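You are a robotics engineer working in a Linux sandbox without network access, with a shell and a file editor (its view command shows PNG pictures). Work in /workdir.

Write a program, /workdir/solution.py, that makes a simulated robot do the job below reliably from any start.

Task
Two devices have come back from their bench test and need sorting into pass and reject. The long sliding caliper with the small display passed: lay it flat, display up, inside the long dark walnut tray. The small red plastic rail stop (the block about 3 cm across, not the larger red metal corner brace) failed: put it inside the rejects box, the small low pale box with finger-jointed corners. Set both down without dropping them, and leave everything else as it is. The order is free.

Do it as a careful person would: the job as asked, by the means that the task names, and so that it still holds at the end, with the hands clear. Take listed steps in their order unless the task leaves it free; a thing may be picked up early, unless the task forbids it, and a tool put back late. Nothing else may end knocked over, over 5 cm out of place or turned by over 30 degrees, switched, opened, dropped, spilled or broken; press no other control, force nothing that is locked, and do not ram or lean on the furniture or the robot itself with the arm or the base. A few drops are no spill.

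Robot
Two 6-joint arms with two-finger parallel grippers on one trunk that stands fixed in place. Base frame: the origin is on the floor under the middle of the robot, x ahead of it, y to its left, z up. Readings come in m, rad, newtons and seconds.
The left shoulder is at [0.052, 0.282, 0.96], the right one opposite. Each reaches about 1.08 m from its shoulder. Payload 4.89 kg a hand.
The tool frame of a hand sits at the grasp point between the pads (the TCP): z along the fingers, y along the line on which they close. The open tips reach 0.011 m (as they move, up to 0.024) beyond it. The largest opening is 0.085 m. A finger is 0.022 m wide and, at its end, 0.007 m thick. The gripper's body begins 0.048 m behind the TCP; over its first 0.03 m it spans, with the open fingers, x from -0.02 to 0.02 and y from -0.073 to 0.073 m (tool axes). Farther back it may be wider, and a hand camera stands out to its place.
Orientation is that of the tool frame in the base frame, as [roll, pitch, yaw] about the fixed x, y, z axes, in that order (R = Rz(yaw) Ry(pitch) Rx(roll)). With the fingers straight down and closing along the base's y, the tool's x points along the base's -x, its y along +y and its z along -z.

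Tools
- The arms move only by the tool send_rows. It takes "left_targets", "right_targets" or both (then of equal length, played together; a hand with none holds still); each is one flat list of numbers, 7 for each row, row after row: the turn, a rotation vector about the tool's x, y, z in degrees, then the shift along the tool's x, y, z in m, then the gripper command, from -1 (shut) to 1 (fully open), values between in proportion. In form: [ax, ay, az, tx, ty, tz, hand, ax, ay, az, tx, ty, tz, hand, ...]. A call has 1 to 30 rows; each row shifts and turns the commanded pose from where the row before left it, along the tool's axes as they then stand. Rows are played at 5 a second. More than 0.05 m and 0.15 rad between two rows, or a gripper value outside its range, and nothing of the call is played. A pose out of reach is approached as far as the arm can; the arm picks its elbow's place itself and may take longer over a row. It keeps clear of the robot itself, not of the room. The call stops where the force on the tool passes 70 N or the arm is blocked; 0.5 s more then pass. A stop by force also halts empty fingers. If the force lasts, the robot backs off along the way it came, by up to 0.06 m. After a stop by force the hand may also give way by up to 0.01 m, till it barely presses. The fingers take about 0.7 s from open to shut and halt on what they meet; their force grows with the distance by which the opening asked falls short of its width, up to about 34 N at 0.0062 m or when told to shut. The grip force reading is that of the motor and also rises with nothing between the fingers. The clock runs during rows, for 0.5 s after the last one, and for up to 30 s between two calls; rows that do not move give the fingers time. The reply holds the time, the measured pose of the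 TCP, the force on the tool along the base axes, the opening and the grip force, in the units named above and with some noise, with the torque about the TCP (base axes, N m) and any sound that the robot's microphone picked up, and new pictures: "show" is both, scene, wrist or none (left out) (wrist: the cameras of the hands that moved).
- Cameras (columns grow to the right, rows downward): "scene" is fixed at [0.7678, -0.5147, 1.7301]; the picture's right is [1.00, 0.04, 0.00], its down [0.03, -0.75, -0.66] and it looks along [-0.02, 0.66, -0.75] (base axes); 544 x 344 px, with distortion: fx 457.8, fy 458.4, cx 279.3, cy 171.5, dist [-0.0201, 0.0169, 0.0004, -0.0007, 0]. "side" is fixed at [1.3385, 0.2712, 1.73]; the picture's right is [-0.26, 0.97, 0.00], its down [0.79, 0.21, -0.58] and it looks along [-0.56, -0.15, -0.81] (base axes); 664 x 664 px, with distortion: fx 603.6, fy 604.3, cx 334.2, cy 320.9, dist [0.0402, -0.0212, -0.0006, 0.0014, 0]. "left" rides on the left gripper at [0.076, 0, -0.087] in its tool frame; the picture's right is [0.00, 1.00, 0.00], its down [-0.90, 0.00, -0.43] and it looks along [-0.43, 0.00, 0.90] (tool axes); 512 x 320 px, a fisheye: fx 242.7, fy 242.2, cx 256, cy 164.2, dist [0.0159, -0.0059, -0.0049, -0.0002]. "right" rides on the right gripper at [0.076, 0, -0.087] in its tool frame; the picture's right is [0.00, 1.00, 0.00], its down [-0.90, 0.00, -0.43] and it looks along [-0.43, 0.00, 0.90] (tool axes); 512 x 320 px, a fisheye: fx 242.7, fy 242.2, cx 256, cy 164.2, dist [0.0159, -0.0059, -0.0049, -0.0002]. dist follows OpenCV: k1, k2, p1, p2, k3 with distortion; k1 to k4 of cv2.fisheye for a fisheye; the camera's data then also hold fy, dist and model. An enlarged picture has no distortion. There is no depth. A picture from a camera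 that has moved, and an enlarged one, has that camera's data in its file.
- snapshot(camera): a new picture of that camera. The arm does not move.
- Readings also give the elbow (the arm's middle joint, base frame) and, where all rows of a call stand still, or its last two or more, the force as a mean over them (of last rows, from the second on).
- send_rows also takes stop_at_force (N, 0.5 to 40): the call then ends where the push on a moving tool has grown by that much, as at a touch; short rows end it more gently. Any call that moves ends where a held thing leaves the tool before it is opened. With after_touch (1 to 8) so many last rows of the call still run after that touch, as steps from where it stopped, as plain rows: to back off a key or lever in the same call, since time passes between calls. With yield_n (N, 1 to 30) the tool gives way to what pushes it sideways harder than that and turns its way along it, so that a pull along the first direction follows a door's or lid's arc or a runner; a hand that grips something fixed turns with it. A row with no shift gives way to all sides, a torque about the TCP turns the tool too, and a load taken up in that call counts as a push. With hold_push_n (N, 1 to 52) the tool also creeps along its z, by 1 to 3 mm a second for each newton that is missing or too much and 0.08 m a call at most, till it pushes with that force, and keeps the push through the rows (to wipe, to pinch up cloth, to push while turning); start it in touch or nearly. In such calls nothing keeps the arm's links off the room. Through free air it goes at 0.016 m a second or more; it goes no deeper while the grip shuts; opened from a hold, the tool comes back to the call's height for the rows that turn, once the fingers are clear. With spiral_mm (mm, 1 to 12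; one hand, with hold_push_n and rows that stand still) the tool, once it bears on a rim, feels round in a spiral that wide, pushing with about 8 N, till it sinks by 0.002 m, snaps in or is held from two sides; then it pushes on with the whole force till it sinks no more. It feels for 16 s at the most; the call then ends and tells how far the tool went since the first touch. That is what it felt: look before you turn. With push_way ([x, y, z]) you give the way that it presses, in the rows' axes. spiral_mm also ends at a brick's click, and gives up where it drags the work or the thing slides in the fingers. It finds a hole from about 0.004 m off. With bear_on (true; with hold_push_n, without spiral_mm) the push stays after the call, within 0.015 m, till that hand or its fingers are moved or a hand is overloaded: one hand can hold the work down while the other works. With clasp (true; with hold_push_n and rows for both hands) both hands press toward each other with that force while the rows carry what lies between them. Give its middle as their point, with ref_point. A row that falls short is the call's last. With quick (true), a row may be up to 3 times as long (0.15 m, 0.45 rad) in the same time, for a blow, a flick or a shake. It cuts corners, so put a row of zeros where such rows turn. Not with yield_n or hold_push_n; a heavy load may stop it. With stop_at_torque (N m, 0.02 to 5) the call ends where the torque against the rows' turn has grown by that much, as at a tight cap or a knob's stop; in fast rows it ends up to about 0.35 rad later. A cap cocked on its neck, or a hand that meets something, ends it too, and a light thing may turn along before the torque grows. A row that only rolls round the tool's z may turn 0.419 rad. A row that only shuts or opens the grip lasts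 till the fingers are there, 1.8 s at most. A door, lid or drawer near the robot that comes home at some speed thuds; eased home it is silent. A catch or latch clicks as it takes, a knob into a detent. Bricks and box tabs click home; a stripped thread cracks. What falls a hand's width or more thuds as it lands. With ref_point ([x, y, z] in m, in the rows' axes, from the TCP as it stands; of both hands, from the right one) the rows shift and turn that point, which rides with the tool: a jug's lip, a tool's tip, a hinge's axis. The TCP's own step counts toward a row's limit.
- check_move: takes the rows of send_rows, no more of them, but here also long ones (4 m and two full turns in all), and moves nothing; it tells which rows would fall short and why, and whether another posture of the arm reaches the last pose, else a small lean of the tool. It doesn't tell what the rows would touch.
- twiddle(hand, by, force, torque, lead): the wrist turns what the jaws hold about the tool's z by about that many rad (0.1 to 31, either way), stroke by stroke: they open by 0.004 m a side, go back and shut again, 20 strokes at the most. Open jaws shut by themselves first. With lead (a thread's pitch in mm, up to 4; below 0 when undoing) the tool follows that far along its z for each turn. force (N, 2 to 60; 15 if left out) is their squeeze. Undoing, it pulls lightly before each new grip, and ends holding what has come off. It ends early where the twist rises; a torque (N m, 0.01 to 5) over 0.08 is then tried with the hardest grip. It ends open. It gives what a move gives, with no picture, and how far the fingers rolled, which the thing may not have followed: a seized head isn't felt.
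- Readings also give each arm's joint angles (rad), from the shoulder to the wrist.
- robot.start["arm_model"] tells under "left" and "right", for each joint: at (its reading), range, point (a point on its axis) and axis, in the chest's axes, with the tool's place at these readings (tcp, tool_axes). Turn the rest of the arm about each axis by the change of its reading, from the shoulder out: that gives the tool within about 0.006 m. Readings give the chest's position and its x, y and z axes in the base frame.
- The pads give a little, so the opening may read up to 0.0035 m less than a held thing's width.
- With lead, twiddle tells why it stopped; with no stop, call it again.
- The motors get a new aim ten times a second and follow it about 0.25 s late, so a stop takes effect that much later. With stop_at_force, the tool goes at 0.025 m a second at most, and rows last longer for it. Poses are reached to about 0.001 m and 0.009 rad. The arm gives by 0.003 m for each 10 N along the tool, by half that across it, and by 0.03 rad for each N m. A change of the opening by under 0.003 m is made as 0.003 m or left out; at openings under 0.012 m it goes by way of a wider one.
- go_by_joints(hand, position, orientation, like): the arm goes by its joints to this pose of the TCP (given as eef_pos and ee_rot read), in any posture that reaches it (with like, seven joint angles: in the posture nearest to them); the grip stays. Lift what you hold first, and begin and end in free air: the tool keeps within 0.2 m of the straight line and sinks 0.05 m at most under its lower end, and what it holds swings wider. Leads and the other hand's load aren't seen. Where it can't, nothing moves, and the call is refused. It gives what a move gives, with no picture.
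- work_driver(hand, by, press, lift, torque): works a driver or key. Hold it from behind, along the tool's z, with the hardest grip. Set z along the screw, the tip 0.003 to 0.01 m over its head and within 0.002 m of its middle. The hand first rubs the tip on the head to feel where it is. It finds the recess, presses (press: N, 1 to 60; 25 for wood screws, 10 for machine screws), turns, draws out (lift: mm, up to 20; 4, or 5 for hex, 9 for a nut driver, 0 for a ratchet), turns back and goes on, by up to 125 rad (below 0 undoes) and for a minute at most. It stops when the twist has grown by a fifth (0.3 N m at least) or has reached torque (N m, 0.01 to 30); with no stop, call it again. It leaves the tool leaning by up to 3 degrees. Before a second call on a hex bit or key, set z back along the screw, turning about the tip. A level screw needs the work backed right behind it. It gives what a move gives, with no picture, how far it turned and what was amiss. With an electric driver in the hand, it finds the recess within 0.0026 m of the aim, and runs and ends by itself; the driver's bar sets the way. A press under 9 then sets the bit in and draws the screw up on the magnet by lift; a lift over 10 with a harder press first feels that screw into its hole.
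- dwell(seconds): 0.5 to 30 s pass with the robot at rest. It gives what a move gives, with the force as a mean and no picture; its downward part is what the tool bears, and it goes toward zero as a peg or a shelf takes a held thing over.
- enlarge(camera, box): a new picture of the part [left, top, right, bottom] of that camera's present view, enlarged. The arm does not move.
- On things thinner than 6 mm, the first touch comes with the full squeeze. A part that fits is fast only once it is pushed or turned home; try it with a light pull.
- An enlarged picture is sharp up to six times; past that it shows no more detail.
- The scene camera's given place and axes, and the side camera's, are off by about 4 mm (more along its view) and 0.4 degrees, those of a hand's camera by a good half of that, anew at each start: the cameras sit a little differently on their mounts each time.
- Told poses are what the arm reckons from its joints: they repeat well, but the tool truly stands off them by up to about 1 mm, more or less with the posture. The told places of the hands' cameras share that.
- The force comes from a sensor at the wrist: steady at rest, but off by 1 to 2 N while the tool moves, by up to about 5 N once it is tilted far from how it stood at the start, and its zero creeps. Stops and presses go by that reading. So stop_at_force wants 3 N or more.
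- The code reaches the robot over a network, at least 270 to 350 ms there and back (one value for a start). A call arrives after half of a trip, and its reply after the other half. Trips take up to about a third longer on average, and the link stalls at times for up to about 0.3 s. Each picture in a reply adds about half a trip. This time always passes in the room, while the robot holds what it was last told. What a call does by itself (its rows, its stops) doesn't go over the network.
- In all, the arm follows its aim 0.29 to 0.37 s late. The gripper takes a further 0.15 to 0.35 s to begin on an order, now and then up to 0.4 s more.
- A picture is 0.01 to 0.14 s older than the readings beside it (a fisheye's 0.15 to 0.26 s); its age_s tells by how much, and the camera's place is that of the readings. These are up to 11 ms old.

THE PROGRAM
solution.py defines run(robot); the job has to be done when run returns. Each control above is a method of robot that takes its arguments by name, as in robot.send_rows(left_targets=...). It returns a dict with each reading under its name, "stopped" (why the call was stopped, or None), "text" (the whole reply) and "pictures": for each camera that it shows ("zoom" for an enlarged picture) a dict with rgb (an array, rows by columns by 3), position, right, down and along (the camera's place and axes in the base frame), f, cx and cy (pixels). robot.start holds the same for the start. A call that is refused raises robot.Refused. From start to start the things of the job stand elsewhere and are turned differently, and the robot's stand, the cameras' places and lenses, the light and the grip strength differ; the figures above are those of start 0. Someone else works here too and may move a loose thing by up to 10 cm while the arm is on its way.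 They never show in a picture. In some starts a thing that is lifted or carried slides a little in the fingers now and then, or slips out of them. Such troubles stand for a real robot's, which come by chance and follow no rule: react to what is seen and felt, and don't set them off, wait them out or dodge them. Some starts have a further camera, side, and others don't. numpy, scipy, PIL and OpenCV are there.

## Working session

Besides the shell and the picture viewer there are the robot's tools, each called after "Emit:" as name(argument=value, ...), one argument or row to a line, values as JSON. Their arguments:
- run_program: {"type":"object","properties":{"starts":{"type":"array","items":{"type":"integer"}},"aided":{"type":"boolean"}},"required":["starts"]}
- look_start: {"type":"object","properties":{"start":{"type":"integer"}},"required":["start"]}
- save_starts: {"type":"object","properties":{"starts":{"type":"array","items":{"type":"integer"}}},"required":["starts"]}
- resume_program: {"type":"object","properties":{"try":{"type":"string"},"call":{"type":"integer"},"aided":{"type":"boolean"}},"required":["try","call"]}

Start 0 reads:
t: 0.0
left_eef_pos: [0.4963, 0.2609, 1.1483]
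left_ee_rot: [-3.142, 0.0, -3.141]
left_ft_force: [0.0, 0.0, 0.0]
left_torque: [0.0, 0.0, 0.0]
left_opening: 0.085
left_grip_force: 0.1
left_joint angles: [0.058, -0.112, 0.0, 1.663, 1.552, 1.571, 0.058]
left_elbow: [0.0118, 0.416, 1.3819]
right_eef_pos: [0.5254, -0.1941, 1.1867]
right_ee_rot: [-3.142, -0.002, -3.14]
right_ft_force: [0.0, 0.0, 0.0]
right_torque: [0.0, 0.0, 0.0]
right_opening: 0.085
right_grip_force: 0.1
right_joint angles: [0.188, 0.024, 0.0, 1.433, 1.456, 1.569, 0.188]
right_elbow: [0.0691, -0.4109, 1.3851]
chest position: [-0.0001, -0.0, 0.9601]
chest axes: [[1.0, 0.0, 0.0], [0.0, 1.0, 0.0], [0.0, 0.0, 1.0]]
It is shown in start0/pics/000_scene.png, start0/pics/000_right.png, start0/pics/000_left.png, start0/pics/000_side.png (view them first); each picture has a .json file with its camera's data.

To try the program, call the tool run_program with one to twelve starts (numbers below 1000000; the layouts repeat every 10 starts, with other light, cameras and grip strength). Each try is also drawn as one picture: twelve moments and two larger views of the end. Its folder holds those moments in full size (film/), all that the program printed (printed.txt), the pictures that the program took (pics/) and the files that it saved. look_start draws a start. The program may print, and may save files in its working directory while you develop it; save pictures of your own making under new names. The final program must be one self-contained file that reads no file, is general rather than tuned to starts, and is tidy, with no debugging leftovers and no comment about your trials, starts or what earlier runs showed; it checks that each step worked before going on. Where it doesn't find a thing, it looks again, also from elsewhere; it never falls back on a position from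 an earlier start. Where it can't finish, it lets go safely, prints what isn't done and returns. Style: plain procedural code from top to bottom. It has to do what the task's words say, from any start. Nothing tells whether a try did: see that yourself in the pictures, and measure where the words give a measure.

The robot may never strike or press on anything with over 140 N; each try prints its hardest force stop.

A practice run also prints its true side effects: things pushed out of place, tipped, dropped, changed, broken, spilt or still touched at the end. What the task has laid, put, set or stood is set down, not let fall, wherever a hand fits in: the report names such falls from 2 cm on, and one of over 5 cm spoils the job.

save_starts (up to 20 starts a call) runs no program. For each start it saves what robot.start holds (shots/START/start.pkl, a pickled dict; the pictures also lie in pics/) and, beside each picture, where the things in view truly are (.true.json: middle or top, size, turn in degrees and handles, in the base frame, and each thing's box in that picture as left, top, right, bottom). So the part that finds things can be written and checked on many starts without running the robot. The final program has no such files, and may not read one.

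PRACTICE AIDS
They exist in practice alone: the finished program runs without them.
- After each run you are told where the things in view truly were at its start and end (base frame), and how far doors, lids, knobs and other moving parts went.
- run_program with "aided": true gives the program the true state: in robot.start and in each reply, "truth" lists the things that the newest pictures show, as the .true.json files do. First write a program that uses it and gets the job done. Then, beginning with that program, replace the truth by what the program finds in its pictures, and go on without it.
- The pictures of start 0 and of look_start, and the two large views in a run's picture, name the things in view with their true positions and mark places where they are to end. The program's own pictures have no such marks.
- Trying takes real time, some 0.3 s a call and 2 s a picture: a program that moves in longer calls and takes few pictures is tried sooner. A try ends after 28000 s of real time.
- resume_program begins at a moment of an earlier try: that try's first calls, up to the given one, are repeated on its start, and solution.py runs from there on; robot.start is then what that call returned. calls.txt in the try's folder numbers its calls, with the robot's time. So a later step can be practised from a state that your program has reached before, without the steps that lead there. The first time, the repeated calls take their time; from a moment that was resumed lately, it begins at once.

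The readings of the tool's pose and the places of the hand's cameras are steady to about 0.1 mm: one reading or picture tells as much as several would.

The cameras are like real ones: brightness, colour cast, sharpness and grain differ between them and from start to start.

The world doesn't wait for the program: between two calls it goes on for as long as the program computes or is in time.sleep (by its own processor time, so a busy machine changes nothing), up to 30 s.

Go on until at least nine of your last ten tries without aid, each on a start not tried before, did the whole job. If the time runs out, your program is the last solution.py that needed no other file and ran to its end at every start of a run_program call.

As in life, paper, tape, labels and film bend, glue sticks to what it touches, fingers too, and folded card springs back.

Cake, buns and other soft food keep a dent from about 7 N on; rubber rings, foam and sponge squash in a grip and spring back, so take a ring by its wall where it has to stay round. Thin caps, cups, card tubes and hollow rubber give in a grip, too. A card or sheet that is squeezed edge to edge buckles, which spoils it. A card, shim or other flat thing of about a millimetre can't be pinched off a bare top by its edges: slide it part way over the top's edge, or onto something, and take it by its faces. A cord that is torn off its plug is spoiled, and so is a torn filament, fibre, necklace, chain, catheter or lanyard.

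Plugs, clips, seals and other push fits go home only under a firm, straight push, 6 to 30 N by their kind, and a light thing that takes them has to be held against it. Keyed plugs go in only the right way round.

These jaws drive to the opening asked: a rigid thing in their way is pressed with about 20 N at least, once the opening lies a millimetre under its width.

```bash
cd /workdir; ls -laR . | head -50; cat start0/pics/*.json; python3 -c "import cv2, scipy, numpy; print(cv2.__version__, scipy.__version__, numpy.__version__)"; nproc; free -g; pip list 2>/dev/null
```

```text
.:
total 16
drwxr-xr-x  4 agent agent 4096 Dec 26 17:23 .
drwxr-xr-x 22 root  root  4096 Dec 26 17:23 ..
drwxr-xr-x  2 agent agent 4096 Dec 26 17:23 pics
drwxr-xr-x  3 agent agent 4096 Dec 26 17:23 start0

./pics:
total 8
drwxr-xr-x 2 agent agent 4096 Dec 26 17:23 .
drwxr-xr-x 4 agent agent 4096 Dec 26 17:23 ..

./start0:
total 12
drwxr-xr-x 3 agent agent 4096 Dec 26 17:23 .
drwxr-xr-x 4 agent agent 4096 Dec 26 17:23 ..
drwxr-xr-x 2 agent agent 4096 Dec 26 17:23 pics

./start0/pics:
total 1444
drwxr-xr-x 2 agent agent   4096 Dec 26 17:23 .
drwxr-xr-x 3 agent agent   4096 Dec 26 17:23 ..
-rw-r--r-- 1 agent agent    272 Jan  1  1970 000_left.json
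-rw-r--r-- 1 agent agent 217308 Jan  1  1970 000_left.png
-rw-r--r-- 1 agent agent    271 Jan  1  1970 000_right.json
-rw-r--r-- 1 agent agent 248506 Jan  1  1970 000_right.png
-rw-r--r-- 1 agent agent    277 Jan  1  1970 000_scene.json
-rw-r--r-- 1 agent agent 304366 Jan  1  1970 000_scene.png
-rw-r--r-- 1 agent agent    275 Jan  1  1970 000_side.json
-rw-r--r-- 1 agent agent 673351 Jan  1  1970 000_side.png
{"position": [0.4215, 0.2613, 1.2354], "right": [0.0002, 1.0, -0.0008], "down": [0.902, 0.0001, 0.4317], "along": [0.4317, -0.0008, -0.902], "f": 242.7, "cx": 256.0, "cy": 164.2, "fy": 242.2, "dist": [0.0159, -0.0059, -0.0049, -0.0002], "model": "fisheye", "age_s": 0.205}{"position": [0.45, -0.1944, 1.2734], "right": [-0.0014, 1.0, 0.0003], "down": [0.9032, 0.001, 0.4293], "along": [0.4293, 0.0009, -0.9032], "f": 242.7, "cx": 256.0, "cy": 164.2, "fy": 242.2, "dist": [0.0159, -0.0059, -0.0049, -0.0002], "model": "fisheye", "age_s": 0.235}{"position": [0.7678, -0.5147, 1.7301], "right": [0.9993, 0.0365, 0.0], "down": [0.0274, -0.7506, -0.6602], "along": [-0.0241, 0.6598, -0.7511], "f": 457.8, "cx": 279.3, "cy": 171.5, "fy": 458.4, "dist": [-0.0201, 0.0169, 0.0004, -0.0007, 0], "model": "radial", "age_s": 0.104}{"position": [1.3385, 0.2712, 1.73], "right": [-0.2568, 0.9665, 0.0], "down": [0.7874, 0.2092, -0.5799], "along": [-0.5605, -0.1489, -0.8147], "f": 603.6, "cx": 334.2, "cy": 320.9, "fy": 604.3, "dist": [0.0402, -0.0212, -0.0006, 0.0014, 0], "model": "radial", "age_s": 0.095}4.12.0 1.16.1 2.3.5
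2
               total        used        free      shared  buff/cache   available
Mem:               3           0           3           0           0           3
Swap:              0           0           0
```

View /workdir/start0/pics/000_scene.png

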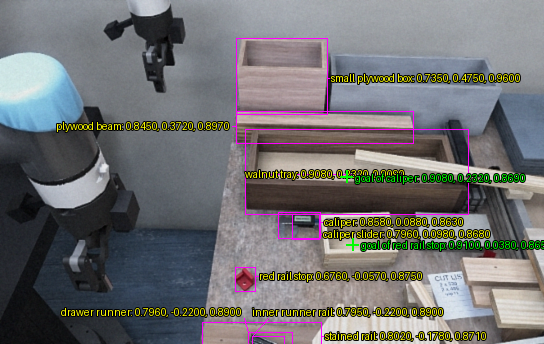

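View /workdir/start0/pics/000_side.png

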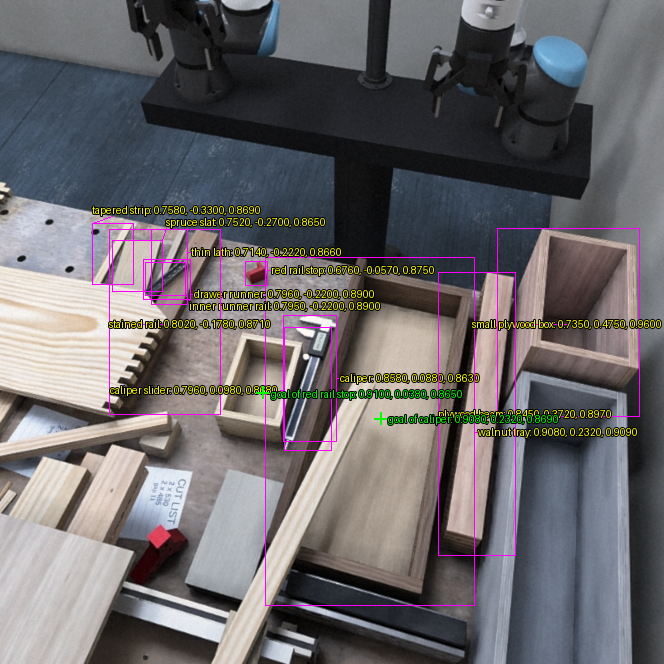

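View /workdir/start0/pics/000_left.png

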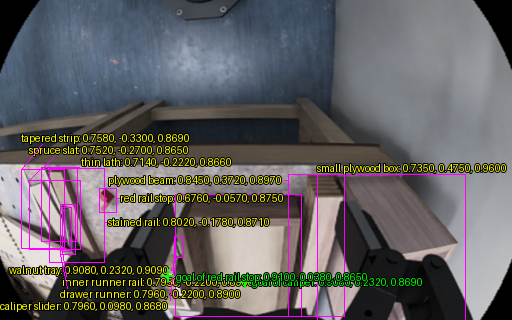

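View /workdir/start0/pics/000_right.png

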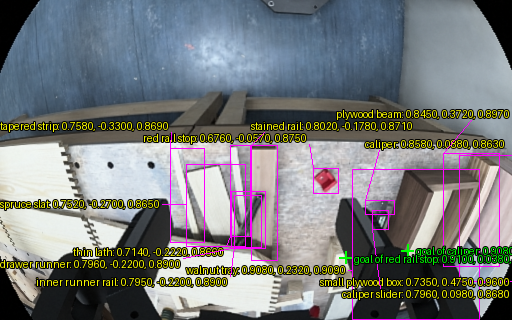

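Emit:
save_starts(
  starts=[0,1,2,3,4,5,6,7,8,9,10,11,12,13,14,15,16,17,18,19],
)

```text
shots/0: start.pkl, pics/000_scene.true.json, pics/000_right.true.json, pics/000_left.true.json, pics/000_side.true.json
shots/1: start.pkl, pics/000_scene.true.json, pics/000_right.true.json, pics/000_left.true.json, pics/000_side.true.json
shots/2: start.pkl, pics/000_scene.true.json, pics/000_right.true.json, pics/000_left.true.json, pics/000_side.true.json
shots/3: start.pkl, pics/000_scene.true.json, pics/000_right.true.json, pics/000_left.true.json, pics/000_side.true.json
shots/4: start.pkl, pics/000_scene.true.json, pics/000_right.true.json, pics/000_left.true.json, pics/000_side.true.json
shots/5: start.pkl, pics/000_scene.true.json, pics/000_right.true.json, pics/000_left.true.json, pics/000_side.true.json
shots/6: start.pkl, pics/000_scene.true.json, pics/000_right.true.json, pics/000_left.true.json, pics/000_side.true.json
shots/7: start.pkl, pics/000_scene.true.json, pics/000_right.true.json, pics/000_left.true.json, pics/000_side.true.json
shots/8: start.pkl, pics/000_scene.true.json, pics/000_right.true.json, pics/000_left.true.json, pics/000_side.true.json
shots/9: start.pkl, pics/000_scene.true.json, pics/000_right.true.json, pics/000_left.true.json, pics/000_side.true.json
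shots/10: start.pkl, pics/000_scene.true.json, pics/000_right.true.json, pics/000_left.true.json, pics/000_side.true.json
shots/11: start.pkl, pics/000_scene.true.json, pics/000_right.true.json, pics/000_left.true.json, pics/000_side.true.json
shots/12: start.pkl, pics/000_scene.true.json, pics/000_right.true.json, pics/000_left.true.json, pics/000_side.true.json
shots/13: start.pkl, pics/000_scene.true.json, pics/000_right.true.json, pics/000_left.true.json, pics/000_side.true.json
shots/14: start.pkl, pics/000_scene.true.json, pics/000_right.true.json, pics/000_left.true.json, pics/000_side.true.json
shots/15: start.pkl, pics/000_scene.true.json, pics/000_right.true.json, pics/000_left.true.json, pics/000_side.true.json
shots/16: start.pkl, pics/000_scene.true.json, pics/000_right.true.json, pics/000_left.true.json, pics/000_side.true.json
shots/17: start.pkl, pics/000_scene.true.json, pics/000_right.true.json, pics/000_left.true.json, pics/000_side.true.json
shots/18: start.pkl, pics/000_scene.true.json, pics/000_right.true.json, pics/000_left.true.json, pics/000_side.true.json
shots/19: start.pkl, pics/000_scene.true.json, pics/000_right.true.json, pics/000_left.true.json, pics/000_side.true.json
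```

```bash
cd /workdir; ls shots/0 shots/0/pics shots/1/pics; cat shots/0/pics/000_side.true.json; python3 -c "
import pickle
d=pickle.load(open('shots/0/start.pkl','rb'))
for k,v in d.items():
    if k=='pictures':
        for c,p in v.items(): print(c,{a:(b.shape if a=='rgb' else b) for a,b in p.items()})
    else: print(k,repr(v))
"
```

```text
shots/0:
pics
start.pkl

shots/0/pics:
000_left.json
000_left.png
000_left.true.json
000_right.json
000_right.png
000_right.true.json
000_scene.json
000_scene.png
000_scene.true.json
000_side.json
000_side.png
000_side.true.json

shots/1/pics:
000_left.json
000_left.png
000_left.true.json
000_right.json
000_right.png
000_right.true.json
000_scene.json
000_scene.png
000_scene.true.json
000_side.json
000_side.png
000_side.true.json
{"time_s": 0.0, "things": [{"name": "caliper", "centre": [0.858, 0.088, 0.863], "size": [0.235, 0.072, 0.008], "yaw": 0.0, "tilt": 0, "foot_top_z": [0.859, 0.868], "box": [283, 315, 336, 441]}, {"name": "walnut tray", "centre": [0.908, 0.232, 0.909], "size": [0.49, 0.2, 0.097], "yaw": 0.0, "tilt": 0, "foot_top_z": [0.86, 0.957], "box": [265, 257, 474, 605]}, {"name": "red rail stop", "centre": [0.676, -0.057, 0.875], "size": [0.032, 0.028, 0.03], "yaw": -45.0, "tilt": 0, "foot_top_z": [0.86, 0.89], "box": [245, 261, 267, 285]}, {"name": "finger-jointed box", "top": [0.91, 0.038, 0.865], "size": [0.124, 0.074], "yaw": -176.0}, {"name": "thin lath", "centre": [0.714, -0.222, 0.866], "size": [0.211, 0.013, 0.012], "yaw": 5.0, "tilt": 0, "foot_top_z": [0.86, 0.872], "box": [151, 229, 187, 304]}, {"name": "small plywood box", "centre": [0.735, 0.475, 0.96], "size": [0.22, 0.135, 0.2], "yaw": 0.0, "tilt": 0, "foot_top_z": [0.86, 1.06], "box": [497, 228, 639, 416]}, {"name": "spruce slat", "centre": [0.752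, -0.27, 0.865], "size": [0.2, 0.067, 0.011], "yaw": 13.0, "tilt": 0, "foot_top_z": [0.86, 0.871], "box": [112, 240, 162, 291]}, {"name": "inner runner rail", "centre": [0.795, -0.22, 0.89], "moves": "slides", "axis": [-0.93, 0.36, -0.02], "now": 0.0, "shut_open": [0.0, 0.14], "box": [145, 262, 185, 295]}, {"name": "drawer runner", "centre": [0.796, -0.22, 0.89], "size": [0.21, 0.017, 0.01], "yaw": -21.0, "tilt": 1, "foot_top_z": [0.882, 0.897], "box": [143, 259, 190, 299]}, {"name": "stained rail", "centre": [0.802, -0.178, 0.871], "size": [0.385, 0.045, 0.022], "yaw": 0.0, "tilt": 0, "foot_top_z": [0.86, 0.882], "box": [109, 229, 220, 414]}, {"name": "tapered strip", "centre": [0.758, -0.33, 0.869], "size": [0.29, 0.015, 0.018], "yaw": 6.0, "tilt": 0, "foot_top_z": [0.86, 0.878], "box": [92, 223, 133, 284]}, {"name": "caliper slider", "centre": [0.796, 0.098, 0.868], "handles": [[0.812, 0.1, 0.876]], "moves": "slides", "axis": [1.0, 0.0, -0.01], "now": 0.016, "shut_open": [0.0, 0.135], "box": [284, 327, 331, 450]}, {"name": "plywood beam", "centre": [0.845, 0.372, 0.897], "size": [0.45, 0.045, 0.075], "yaw": 0.0, "tilt": 0, "foot_top_z": [0.86, 0.935], "box": [438, 272, 515, 555]}]}stopped None
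text 't: 0.0\nleft_eef_pos: [0.4963, 0.2609, 1.1483]\nleft_ee_rot: [-3.142, 0.0, -3.141]\nleft_ft_force: [0.0, 0.0, 0.0]\nleft_torque: [0.0, 0.0, 0.0]\nleft_opening: 0.085\nleft_grip_force: 0.1\nleft_joint angles: [0.058, -0.112, 0.0, 1.663, 1.552, 1.571, 0.058]\nleft_elbow: [0.0118, 0.416, 1.3819]\nright_eef_pos: [0.5254, -0.1941, 1.1867]\nright_ee_rot: [-3.142, -0.002, -3.14]\nright_ft_force: [0.0, 0.0, 0.0]\nright_torque: [0.0, 0.0, 0.0]\nright_opening: 0.085\nright_grip_force: 0.1\nright_joint angles: [0.188, 0.024, 0.0, 1.433, 1.456, 1.569, 0.188]\nright_elbow: [0.0691, -0.4109, 1.3851]\nchest position: [-0.0001, -0.0, 0.9601]\nchest axes: [[1.0, 0.0, 0.0], [0.0, 1.0, 0.0], [0.0, 0.0, 1.0]]'
t 0.0
left_eef_pos [0.4963, 0.2609, 1.1483]
left_ee_rot [-3.142, 0.0, -3.141]
left_ft_force [0.0, 0.0, 0.0]
left_torque [0.0, 0.0, 0.0]
left_opening 0.085
left_grip_force 0.1
left_joint angles [0.058, -0.112, 0.0, 1.663, 1.552, 1.571, 0.058]
left_elbow [0.0118, 0.416, 1.3819]
right_eef_pos [0.5254, -0.1941, 1.1867]
right_ee_rot [-3.142, -0.002, -3.14]
right_ft_force [0.0, 0.0, 0.0]
right_torque [0.0, 0.0, 0.0]
right_opening 0.085
right_grip_force 0.1
right_joint angles [0.188, 0.024, 0.0, 1.433, 1.456, 1.569, 0.188]
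right_elbow [0.0691, -0.4109, 1.3851]
chest position [-0.0001, -0.0, 0.9601]
chest axes [[1.0, 0.0, 0.0], [0.0, 1.0, 0.0], [0.0, 0.0, 1.0]]
scene {'position': array([ 0.7678, -0.5147,  1.7301]), 'right': array([0.9993, 0.0365, 0.    ]), 'down': array([ 0.0274, -0.7506, -0.6602]), 'along': array([-0.0241,  0.6598, -0.7511]), 'f': 457.8, 'cx': 279.3, 'cy': 171.5, 'fy': 458.4, 'dist': array([-0.0201,  0.0169,  0.0004, -0.0007,  0.    ]), 'model': 'radial', 'age_s': 0.104, 'rgb': (344, 544, 3)}
right {'position': array([ 0.45  , -0.1944,  1.2734]), 'right': array([-1.4e-03,  1.0e+00,  3.0e-04]), 'down': array([0.9032, 0.001 , 0.4293]), 'along': array([ 4.293e-01,  9.000e-04, -9.032e-01]), 'f': 242.7, 'cx': 256.0, 'cy': 164.2, 'fy': 242.2, 'dist': array([ 0.0159, -0.0059, -0.0049, -0.0002]), 'model': 'fisheye', 'age_s': 0.235, 'rgb': (320, 512, 3)}
left {'position': array([0.4215, 0.2613, 1.2354]), 'right': array([ 2.e-04,  1.e+00, -8.e-04]), 'down': array([9.020e-01, 1.000e-04, 4.317e-01]), 'along': array([ 4.317e-01, -8.000e-04, -9.020e-01]), 'f': 242.7, 'cx': 256.0, 'cy': 164.2, 'fy': 242.2, 'dist': array([ 0.0159, -0.0059, -0.0049, -0.0002]), 'model': 'fisheye', 'age_s': 0.205, 'rgb': (320, 512, 3)}
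side {'position': array([1.3385, 0.2712, 1.73  ]), 'right': array([-0.2568,  0.9665,  0.    ]), 'down': array([ 0.7874,  0.2092, -0.5799]), 'along': array([-0.5605, -0.1489, -0.8147]), 'f': 603.6, 'cx': 334.2, 'cy': 320.9, 'fy': 604.3, 'dist': array([ 0.0402, -0.0212, -0.0006,  0.0014,  0.    ]), 'model': 'radial', 'age_s': 0.095, 'rgb': (664, 664, 3)}
arm_model {'left': {'at': [0.05707, -0.11188, 0.0, 1.6626, 1.55125, 1.5708, 0.0569], 'range': [[-2.96706, 2.96706], [-1.65806, 1.95477], [0.0, 0.0], [0.03491, 2.86234], [-1.15192, 4.76475], [-2.96706, 2.96706], [-3.05433, 3.05433]], 'point': [[0.06, 0.42, 0.0], [0.0521, 0.2822, 0.0], [0.0521, 0.2822, 0.0], [0.0123, 0.4157, 0.4223], [0.4035, 0.3934, 0.4302], [0.3963, 0.2666, 0.4302], [0.4962, 0.2609, 0.3302]], 'axis': [[0.0, 0.0, -1.0], [0.057, 0.9984, 0.0], [0.0, 0.0, 0.0], [0.057, 0.9984, 0.0], [-0.057, -0.9984, 0.0], [0.9984, -0.057, 0.0004], [-0.0004, 0.0001, 1.0]], 'slides': [False, False, False, False, False, False, False], 'tcp': [0.4962, 0.2609, 0.1882], 'tool_axes': [[-1.0, 0.0001, -0.0004], [0.0001, 1.0, -0.0001], [0.0004, -0.0001, -1.0]]}, 'right': {'at': [0.18919, 0.02496, 0.0, 1.43344, 1.45613, 1.56957, 0.1878], 'range': [[-2.96706, 2.96706], [-1.65806, 1.95477], [0.0, 0.0], [0.03491, 2.86234], [-1.15192, 4.76475], [-2.96706, 2.96706], [-3.05433, 3.05433]], 'point': [[0.06, -0.42, 0.0], [0.034, -0.2845, 0.0], [0.034, -0.2845, 0.0], [0.0691, -0.4111, 0.4249], [0.4517, -0.3379, 0.4689], [0.4278, -0.2131, 0.4689], [0.5257, -0.1942, 0.3686]], 'axis': [[0.0, 0.0, 1.0], [-0.1881, 0.9821, 0.0], [0.0, 0.0, 0.0], [-0.1881, 0.9821, 0.0], [0.1881, -0.9821, 0.0], [-0.9821, -0.1881, 0.0022], [-0.0024, 0.0007, -1.0]], 'slides': [False, False, False, False, False, False, False], 'tcp': [0.5254, -0.1941, 0.2266], 'tool_axes':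 [[-1.0, -0.0014, 0.0024], [-0.0014, 1.0, 0.0007], [-0.0024, 0.0007, -1.0]]}}
```

```bash
cd /workdir; cat > summ.py <<'E'
import json,glob,pickle,sys,numpy as np
def truth(s):
    T={}
    for f in glob.glob(f'shots/{s}/pics/*.true.json'):
        for t in json.load(open(f))['things']:
            T[t['name']]=t
    return T
if __name__=='__main__':
  for s in map(int,sys.argv[1:]):
    T=truth(s); d=pickle.load(open(f'shots/{s}/start.pkl','rb'))
    print('==',s,list(d['pictures']),d['left_eef_pos'],d['right_eef_pos'],d['chest position'], 'scene',d['pictures']['scene']['position'],d['pictures']['scene']['rgb'].shape, round(d['pictures']['scene']['f']))
    for n in ['caliper','caliper slider','walnut tray','red rail stop','finger-jointed box']:
        t=T.get(n)
        if t: print('  ',n,{k:v for k,v in t.items() if k not in('name','box','moves','shut_open')})
        else: print('  ',n,None)
    print('    others',[ (n,t.get('centre',t.get('top'))) for n,t in T.items() if n not in ['caliper','caliper slider','walnut tray','red rail stop','finger-jointed box']])
E
python3 summ.py $(seq 0 12)
```

```text
== 0 ['scene', 'right', 'left', 'side'] [0.4963, 0.2609, 1.1483] [0.5254, -0.1941, 1.1867] [-0.0001, -0.0, 0.9601] scene [ 0.7678 -0.5147  1.7301] (344, 544, 3) 458
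   caliper {'centre': [0.858, 0.088, 0.863], 'size': [0.235, 0.072, 0.008], 'yaw': 0.0, 'tilt': 0, 'foot_top_z': [0.859, 0.868]}
   caliper slider {'centre': [0.796, 0.098, 0.868], 'handles': [[0.812, 0.1, 0.876]], 'axis': [1.0, 0.0, -0.01], 'now': 0.016}
   walnut tray {'centre': [0.908, 0.232, 0.909], 'size': [0.49, 0.2, 0.097], 'yaw': 0.0, 'tilt': 0, 'foot_top_z': [0.86, 0.957]}
   red rail stop {'centre': [0.676, -0.057, 0.875], 'size': [0.032, 0.028, 0.03], 'yaw': -45.0, 'tilt': 0, 'foot_top_z': [0.86, 0.89]}
   finger-jointed box {'top': [0.91, 0.038, 0.865], 'size': [0.124, 0.074], 'yaw': -176.0}
    others [('thin lath', [0.714, -0.222, 0.866]), ('small plywood box', [0.735, 0.475, 0.96]), ('spruce slat', [0.752, -0.27, 0.865]), ('inner runner rail', [0.795, -0.22, 0.89]), ('drawer runner', [0.796, -0.22, 0.89]), ('stained rail', [0.802, -0.178, 0.871]), ('tapered strip', [0.758, -0.33, 0.869]), ('plywood beam', [0.845, 0.372, 0.897])]
== 1 ['scene', 'right', 'left', 'side'] [0.618, 0.3637, 1.1263] [0.5289, -0.1853, 1.1752] [-0.0001, -0.0001, 0.9599] scene [ 1.2056 -0.2425  1.7356] (344, 544, 3) 456
   caliper {'centre': [0.858, 0.038, 0.863], 'size': [0.235, 0.072, 0.008], 'yaw': 0.0, 'tilt': 0, 'foot_top_z': [0.859, 0.868]}
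   caliper slider {'centre': [0.796, 0.048, 0.868], 'handles': [[0.812, 0.05, 0.876]], 'axis': [1.0, 0.0, -0.01], 'now': 0.016}
   walnut tray {'centre': [0.908, 0.182, 0.909], 'size': [0.49, 0.2, 0.097], 'yaw': 0.0, 'tilt': 0, 'foot_top_z': [0.86, 0.957]}
   red rail stop {'centre': [0.635, -0.036, 0.875], 'size': [0.032, 0.028, 0.03], 'yaw': -58.0, 'tilt': 0, 'foot_top_z': [0.86, 0.89]}
   finger-jointed box {'top': [0.938, -0.008, 0.865], 'size': [0.124, 0.074], 'yaw': -179.0}
    others [('small plywood box', [0.735, 0.425, 0.96]), ('plywood beam', [0.845, 0.322, 0.897]), ('thin lath', [0.714, -0.272, 0.866]), ('inner runner rail', [0.795, -0.27, 0.89]), ('drawer runner', [0.796, -0.27, 0.89]), ('spruce slat', [0.752, -0.32, 0.865]), ('stained rail', [0.802, -0.228, 0.871]), ('tapered strip', [0.758, -0.38, 0.869])]
== 2 ['scene', 'right', 'left', 'side'] [0.4701, -0.062, 1.1237] [0.3454, -0.4412, 1.1798] [0.0, 0.0, 0.96] scene [ 0.8585 -1.0586  1.7089] (344, 544, 3) 392
   caliper {'centre': [0.598, -0.615, 0.863], 'size': [0.235, 0.072, 0.008], 'yaw': -45.0, 'tilt': 1, 'foot_top_z': [0.859, 0.868]}
   caliper slider {'centre': [0.561, -0.564, 0.868], 'handles': [[0.574, -0.574, 0.876]], 'axis': [0.71, -0.71, -0.01], 'now': 0.016}
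   walnut tray {'centre': [0.736, -0.548, 0.909], 'size': [0.49, 0.2, 0.097], 'yaw': -45.0, 'tilt': 0, 'foot_top_z': [0.86, 0.957]}
   red rail stop {'centre': [0.362, -0.547, 0.875], 'size': [0.032, 0.028, 0.03], 'yaw': 161.0, 'tilt': 0, 'foot_top_z': [0.86, 0.89]}
   finger-jointed box {'centre': [0.541, -0.72, 0.89], 'size': [0.15, 0.1, 0.06], 'yaw': -139.0, 'tilt': 0, 'foot_top_z': [0.86, 0.92]}
    others [('small plywood box', [0.785, -0.254, 0.96]), ('thin lath', [0.278, -0.732, 0.866]), ('stained rail', [0.372, -0.764, 0.871])]
== 3 ['scene', 'right', 'left', 'side'] [0.5442, 0.2739, 1.1059] [0.5957, -0.2444, 1.1199] [0.0002, -0.0001, 0.96] scene [ 1.1592 -0.4937  1.6573] (344, 544, 3) 458
   caliper {'centre': [0.858, 0.088, 0.863], 'size': [0.235, 0.072, 0.008], 'yaw': 0.0, 'tilt': 1, 'foot_top_z': [0.859, 0.868]}
   caliper slider {'centre': [0.796, 0.098, 0.868], 'handles': [[0.812, 0.1, 0.876]], 'axis': [1.0, 0.0, -0.01], 'now': 0.016}
   walnut tray {'centre': [0.908, 0.232, 0.909], 'size': [0.49, 0.2, 0.097], 'yaw': 0.0, 'tilt': 0, 'foot_top_z': [0.86, 0.957]}
   red rail stop {'centre': [0.796, -0.04, 0.875], 'size': [0.032, 0.028, 0.03], 'yaw': 114.0, 'tilt': 0, 'foot_top_z': [0.86, 0.89]}
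   finger-jointed box {'centre': [0.896, -0.035, 0.89], 'size': [0.15, 0.1, 0.06], 'yaw': -79.0, 'tilt': 0, 'foot_top_z': [0.86, 0.92]}
    others [('thin lath', [0.714, -0.222, 0.866]), ('spruce slat', [0.752, -0.27, 0.865]), ('inner runner rail', [0.795, -0.22, 0.89]), ('drawer runner', [0.796, -0.22, 0.89]), ('small plywood box', [0.735, 0.475, 0.96]), ('stained rail', [0.802, -0.178, 0.871]), ('tapered strip', [0.758, -0.33, 0.869]), ('plywood beam', [0.845, 0.372, 0.897]), ('squat block', [0.885, -0.25, 0.873]), ('clipped box side', [0.913, -0.378, 0.902])]
== 4 ['scene', 'right', 'left', 'side'] [0.5906, 0.3396, 1.1281] [0.5231, -0.2006, 1.1914] [0.0, 0.0, 0.96] scene [ 0.7314 -0.6892  1.4918] (344, 544, 3) 458
   caliper {'centre': [0.858, 0.088, 0.863], 'size': [0.235, 0.072, 0.008], 'yaw': 0.0, 'tilt': 1, 'foot_top_z': [0.859, 0.868]}
   caliper slider {'centre': [0.796, 0.098, 0.868], 'handles': [[0.812, 0.1, 0.876]], 'axis': [1.0, 0.0, -0.01], 'now': 0.016}
   walnut tray {'centre': [0.908, 0.232, 0.909], 'size': [0.49, 0.2, 0.097], 'yaw': 0.0, 'tilt': 0, 'foot_top_z': [0.86, 0.957]}
   red rail stop {'centre': [0.766, -0.049, 0.875], 'size': [0.032, 0.028, 0.03], 'yaw': -140.0, 'tilt': 0, 'foot_top_z': [0.86, 0.89]}
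   finger-jointed box {'top': [0.897, -0.006, 0.865], 'size': [0.124, 0.074], 'yaw': 46.0}
    others [('small plywood box', [0.735, 0.475, 0.96]), ('plywood beam', [0.845, 0.372, 0.897]), ('thin lath', [0.714, -0.222, 0.866]), ('spruce slat', [0.752, -0.27, 0.865]), ('inner runner rail', [0.795, -0.22, 0.89]), ('drawer runner', [0.796, -0.22, 0.89]), ('stained rail', [0.802, -0.178, 0.871]), ('tapered strip', [0.758, -0.33, 0.869])]
== 5 ['scene', 'right', 'left', 'side'] [0.5098, 0.2339, 1.1934] [0.5296, -0.1831, 1.1712] [-0.0002, -0.0, 0.9599] scene [ 1.4877 -0.2007  2.0179] (344, 544, 3) 458
   caliper {'centre': [0.858, 0.038, 0.863], 'size': [0.235, 0.072, 0.008], 'yaw': 0.0, 'tilt': 1, 'foot_top_z': [0.859, 0.868]}
   caliper slider None
   walnut tray {'centre': [0.908, 0.182, 0.909], 'size': [0.49, 0.2, 0.097], 'yaw': 0.0, 'tilt': 0, 'foot_top_z': [0.86, 0.957]}
   red rail stop {'centre': [0.817, -0.093, 0.875], 'size': [0.032, 0.028, 0.03], 'yaw': 133.0, 'tilt': 0, 'foot_top_z': [0.86, 0.89]}
   finger-jointed box {'top': [0.92, -0.05, 0.865], 'size': [0.124, 0.074], 'yaw': 90.0}
    others [('thin lath', [0.714, -0.272, 0.866]), ('small plywood box', [0.735, 0.425, 0.96]), ('inner runner rail', [0.795, -0.27, 0.89]), ('drawer runner', [0.796, -0.27, 0.89]), ('spruce slat', [0.752, -0.32, 0.865]), ('stained rail', [0.802, -0.228, 0.871]), ('tapered strip', [0.758, -0.38, 0.869])]
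== 6 ['scene', 'right', 'left', 'side'] [0.4991, 0.2551, 1.1412] [0.5461, -0.127, 1.1298] [-0.0002, -0.0001, 0.9601] scene [1.8441 0.1207 1.686 ] (344, 544, 3) 458
   caliper {'centre': [0.858, 0.088, 0.863], 'size': [0.235, 0.072, 0.008], 'yaw': 0.0, 'tilt': 1, 'foot_top_z': [0.859, 0.868]}
   caliper slider {'centre': [0.796, 0.098, 0.868], 'handles': [[0.812, 0.1, 0.876]], 'axis': [1.0, 0.0, -0.01], 'now': 0.016}
   walnut tray {'centre': [0.908, 0.232, 0.909], 'size': [0.49, 0.2, 0.097], 'yaw': 0.0, 'tilt': 0, 'foot_top_z': [0.86, 0.957]}
   red rail stop {'centre': [0.705, 0.096, 0.875], 'size': [0.032, 0.028, 0.03], 'yaw': -60.0, 'tilt': 0, 'foot_top_z': [0.86, 0.89]}
   finger-jointed box {'centre': [0.884, 0.001, 0.89], 'size': [0.15, 0.1, 0.06], 'yaw': -141.0, 'tilt': 0, 'foot_top_z': [0.86, 0.92]}
    others [('thin lath', [0.714, -0.222, 0.866]), ('inner runner rail', [0.795, -0.22, 0.89]), ('drawer runner', [0.796, -0.22, 0.89]), ('spruce slat', [0.752, -0.27, 0.865]), ('stained rail', [0.802, -0.178, 0.871]), ('small plywood box', [0.735, 0.475, 0.96]), ('tapered strip', [0.758, -0.33, 0.869]), ('plywood beam', [0.845, 0.372, 0.897]), ('squat block', [0.885, -0.25, 0.873])]
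== 7 ['scene', 'right', 'left', 'side'] [0.5466, 0.2598, 1.1312] [0.5617, -0.2244, 1.1504] [-0.0, 0.0, 0.96] scene [1.3376 0.0395 1.7732] (344, 544, 3) 354
   caliper {'centre': [0.858, 0.088, 0.863], 'size': [0.235, 0.072, 0.008], 'yaw': 0.0, 'tilt': 1, 'foot_top_z': [0.859, 0.868]}
   caliper slider {'centre': [0.796, 0.098, 0.868], 'handles': [[0.812, 0.1, 0.876]], 'axis': [1.0, 0.0, -0.01], 'now': 0.016}
   walnut tray {'centre': [0.908, 0.232, 0.909], 'size': [0.49, 0.2, 0.097], 'yaw': 0.0, 'tilt': 0, 'foot_top_z': [0.86, 0.957]}
   red rail stop {'centre': [0.652, 0.067, 0.875], 'size': [0.032, 0.028, 0.03], 'yaw': -164.0, 'tilt': 0, 'foot_top_z': [0.86, 0.89]}
   finger-jointed box {'centre': [0.8, -0.052, 0.89], 'size': [0.15, 0.1, 0.06], 'yaw': 12.0, 'tilt': 0, 'foot_top_z': [0.86, 0.92]}
    others [('thin lath', [0.714, -0.222, 0.866]), ('small plywood box', [0.735, 0.475, 0.96]), ('spruce slat', [0.752, -0.27, 0.865]), ('inner runner rail', [0.795, -0.22, 0.89]), ('drawer runner', [0.796, -0.22, 0.89]), ('stained rail', [0.802, -0.178, 0.871]), ('tapered strip', [0.758, -0.33, 0.869]), ('plywood beam', [0.845, 0.372, 0.897]), ('squat block', [0.885, -0.25, 0.873])]
== 8 ['scene', 'right', 'left', 'side'] [0.6383, 0.3435, 1.1353] [0.5402, -0.152, 1.1541] [-0.0002, 0.0, 0.96] scene [1.6381 0.2902 1.884 ] (344, 544, 3) 458
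   caliper {'centre': [0.858, 0.038, 0.863], 'size': [0.235, 0.072, 0.008], 'yaw': 0.0, 'tilt': 1, 'foot_top_z': [0.859, 0.868]}
   caliper slider {'centre': [0.796, 0.048, 0.868], 'handles': [[0.812, 0.05, 0.876]], 'axis': [1.0, 0.0, -0.01], 'now': 0.016}
   walnut tray {'centre': [0.908, 0.182, 0.909], 'size': [0.49, 0.2, 0.097], 'yaw': 0.0, 'tilt': 0, 'foot_top_z': [0.86, 0.957]}
   red rail stop {'centre': [0.708, -0.007, 0.875], 'size': [0.032, 0.028, 0.03], 'yaw': -16.0, 'tilt': 0, 'foot_top_z': [0.86, 0.89]}
   finger-jointed box {'centre': [0.828, -0.08, 0.89], 'size': [0.15, 0.1, 0.06], 'yaw': 168.0, 'tilt': 0, 'foot_top_z': [0.86, 0.92]}
    others [('small plywood box', [0.735, 0.425, 0.96]), ('plywood beam', [0.845, 0.322, 0.897]), ('thin lath', [0.714, -0.272, 0.866]), ('inner runner rail', [0.795, -0.27, 0.89]), ('drawer runner', [0.796, -0.27, 0.89]), ('stained rail', [0.802, -0.228, 0.871]), ('spruce slat', [0.752, -0.32, 0.865]), ('tapered strip', [0.758, -0.38, 0.869])]
== 9 ['scene', 'right', 'left', 'side'] [0.5175, 0.2152, 1.1365] [0.5924, -0.2683, 1.1522] [0.0, 0.0001, 0.9599] scene [1.4171 0.2753 1.6883] (344, 544, 3) 320
   caliper {'centre': [0.908, 0.038, 0.863], 'size': [0.235, 0.072, 0.008], 'yaw': 0.0, 'tilt': 1, 'foot_top_z': [0.859, 0.868]}
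   caliper slider None
   walnut tray {'centre': [0.958, 0.182, 0.909], 'size': [0.49, 0.2, 0.097], 'yaw': 0.0, 'tilt': 0, 'foot_top_z': [0.86, 0.957]}
   red rail stop {'centre': [0.814, -0.035, 0.875], 'size': [0.032, 0.028, 0.03], 'yaw': -38.0, 'tilt': 0, 'foot_top_z': [0.86, 0.89]}
   finger-jointed box {'top': [0.964, -0.035, 0.865], 'size': [0.124, 0.074], 'yaw': 174.0}
    others [('thin lath', [0.764, -0.272, 0.866]), ('spruce slat', [0.802, -0.32, 0.865]), ('inner runner rail', [0.845, -0.27, 0.89]), ('drawer runner', [0.846, -0.27, 0.89]), ('stained rail', [0.852, -0.228, 0.871]), ('small plywood box', [0.785, 0.425, 0.96]), ('tapered strip', [0.808, -0.38, 0.869])]
== 10 ['scene', 'right', 'left', 'side'] [0.5298, 0.2881, 1.1613] [0.5836, -0.1706, 1.1388] [0.0, 0.0, 0.96] scene [1.4609 0.1239 1.6349] (344, 544, 3) 367
   caliper {'centre': [0.858, 0.088, 0.863], 'size': [0.235, 0.072, 0.008], 'yaw': 0.0, 'tilt': 0, 'foot_top_z': [0.859, 0.868]}
   caliper slider {'centre': [0.796, 0.098, 0.868], 'handles': [[0.812, 0.1, 0.876]], 'axis': [1.0, 0.0, -0.01], 'now': 0.016}
   walnut tray {'centre': [0.908, 0.232, 0.909], 'size': [0.49, 0.2, 0.097], 'yaw': 0.0, 'tilt': 0, 'foot_top_z': [0.86, 0.957]}
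   red rail stop {'centre': [0.676, -0.057, 0.875], 'size': [0.032, 0.028, 0.03], 'yaw': -45.0, 'tilt': 0, 'foot_top_z': [0.86, 0.89]}
   finger-jointed box {'top': [0.91, 0.038, 0.865], 'size': [0.124, 0.074], 'yaw': -176.0}
    others [('thin lath', [0.714, -0.222, 0.866]), ('inner runner rail', [0.795, -0.22, 0.89]), ('drawer runner', [0.796, -0.22, 0.89]), ('spruce slat', [0.752, -0.27, 0.865]), ('stained rail', [0.802, -0.178, 0.871]), ('small plywood box', [0.735, 0.475, 0.96]), ('tapered strip', [0.758, -0.33, 0.869]), ('squat block', [0.885, -0.25, 0.873]), ('plywood beam', [0.845, 0.372, 0.897])]
== 11 ['scene', 'right', 'left', 'side'] [0.6219, 0.2887, 1.127] [0.5426, -0.1397, 1.1439] [0.0002, 0.0001, 0.9601] scene [ 1.473  -0.0556  1.5733] (344, 544, 3) 428
   caliper {'centre': [0.858, 0.038, 0.863], 'size': [0.235, 0.072, 0.008], 'yaw': 0.0, 'tilt': 0, 'foot_top_z': [0.859, 0.868]}
   caliper slider {'centre': [0.796, 0.048, 0.868], 'handles': [[0.812, 0.05, 0.876]], 'axis': [1.0, 0.0, -0.01], 'now': 0.016}
   walnut tray {'centre': [0.908, 0.182, 0.909], 'size': [0.49, 0.2, 0.097], 'yaw': 0.0, 'tilt': 0, 'foot_top_z': [0.86, 0.957]}
   red rail stop {'centre': [0.635, -0.036, 0.875], 'size': [0.032, 0.028, 0.03], 'yaw': -58.0, 'tilt': 0, 'foot_top_z': [0.86, 0.89]}
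   finger-jointed box {'top': [0.938, -0.008, 0.865], 'size': [0.124, 0.074], 'yaw': -179.0}
    others [('small plywood box', [0.735, 0.425, 0.96]), ('plywood beam', [0.845, 0.322, 0.897]), ('thin lath', [0.714, -0.272, 0.866]), ('inner runner rail', [0.795, -0.27, 0.89]), ('drawer runner', [0.796, -0.27, 0.89]), ('stained rail', [0.802, -0.228, 0.871]), ('spruce slat', [0.752, -0.32, 0.865]), ('tapered strip', [0.758, -0.38, 0.869])]
== 12 ['scene', 'right', 'left', 'side'] [0.4695, -0.0649, 1.1661] [0.3936, -0.532, 1.1229] [-0.0002, -0.0001, 0.9601] scene [ 0.0199 -0.799   1.714 ] (344, 544, 3) 458
   caliper {'centre': [0.598, -0.615, 0.863], 'size': [0.235, 0.072, 0.008], 'yaw': -45.0, 'tilt': 1, 'foot_top_z': [0.859, 0.868]}
   caliper slider {'centre': [0.561, -0.564, 0.868], 'handles': [[0.574, -0.574, 0.876]], 'axis': [0.71, -0.71, -0.01], 'now': 0.016}
   walnut tray {'centre': [0.736, -0.548, 0.909], 'size': [0.49, 0.2, 0.097], 'yaw': -45.0, 'tilt': 0, 'foot_top_z': [0.86, 0.957]}
   red rail stop {'centre': [0.362, -0.547, 0.875], 'size': [0.032, 0.028, 0.03], 'yaw': 161.0, 'tilt': 0, 'foot_top_z': [0.86, 0.89]}
   finger-jointed box {'centre': [0.541, -0.72, 0.89], 'size': [0.15, 0.1, 0.06], 'yaw': -139.0, 'tilt': 0, 'foot_top_z': [0.86, 0.92]}
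    others [('stained rail', [0.372, -0.764, 0.871]), ('thin lath', [0.278, -0.732, 0.866]), ('inner runner rail', [0.336, -0.788, 0.89]), ('drawer runner', [0.337, -0.789, 0.89]), ('spruce slat', [0.27, -0.793, 0.865]), ('small plywood box', [0.785, -0.254, 0.96]), ('tapered strip', [0.232, -0.84, 0.869])]
```

```bash
cd /workdir; mkdir -p v; python3 -c "
import cv2,numpy as np,pickle
def mont(ims,cols,w,h):
    ims=[cv2.resize(i,(w,h),interpolation=cv2.INTER_AREA) for i in ims]
    while len(ims)%cols: ims.append(np.zeros_like(ims[0]))
    return np.vstack([np.hstack(ims[i:i+cols]) for i in range(0,len(ims),cols)])
D=[pickle.load(open(f'shots/{s}/start.pkl','rb')) for s in range(20)]
cv2.imwrite('v/scene.png',mont([d['pictures']['scene']['rgb'][:,:,::-1] for d in D[:12]],3,544,344))
cv2.imwrite('v/side.png',mont([d['pictures']['side']['rgb'][:,:,::-1] for d in D[:6] if 'side' in d['pictures']],3,664,664))
cv2.imwrite('v/side2.png',mont([d['pictures']['side']['rgb'][:,:,::-1] for d in D[6:12] if 'side' in d['pictures']],3,664,664))
"
```

```text
(no output)
```

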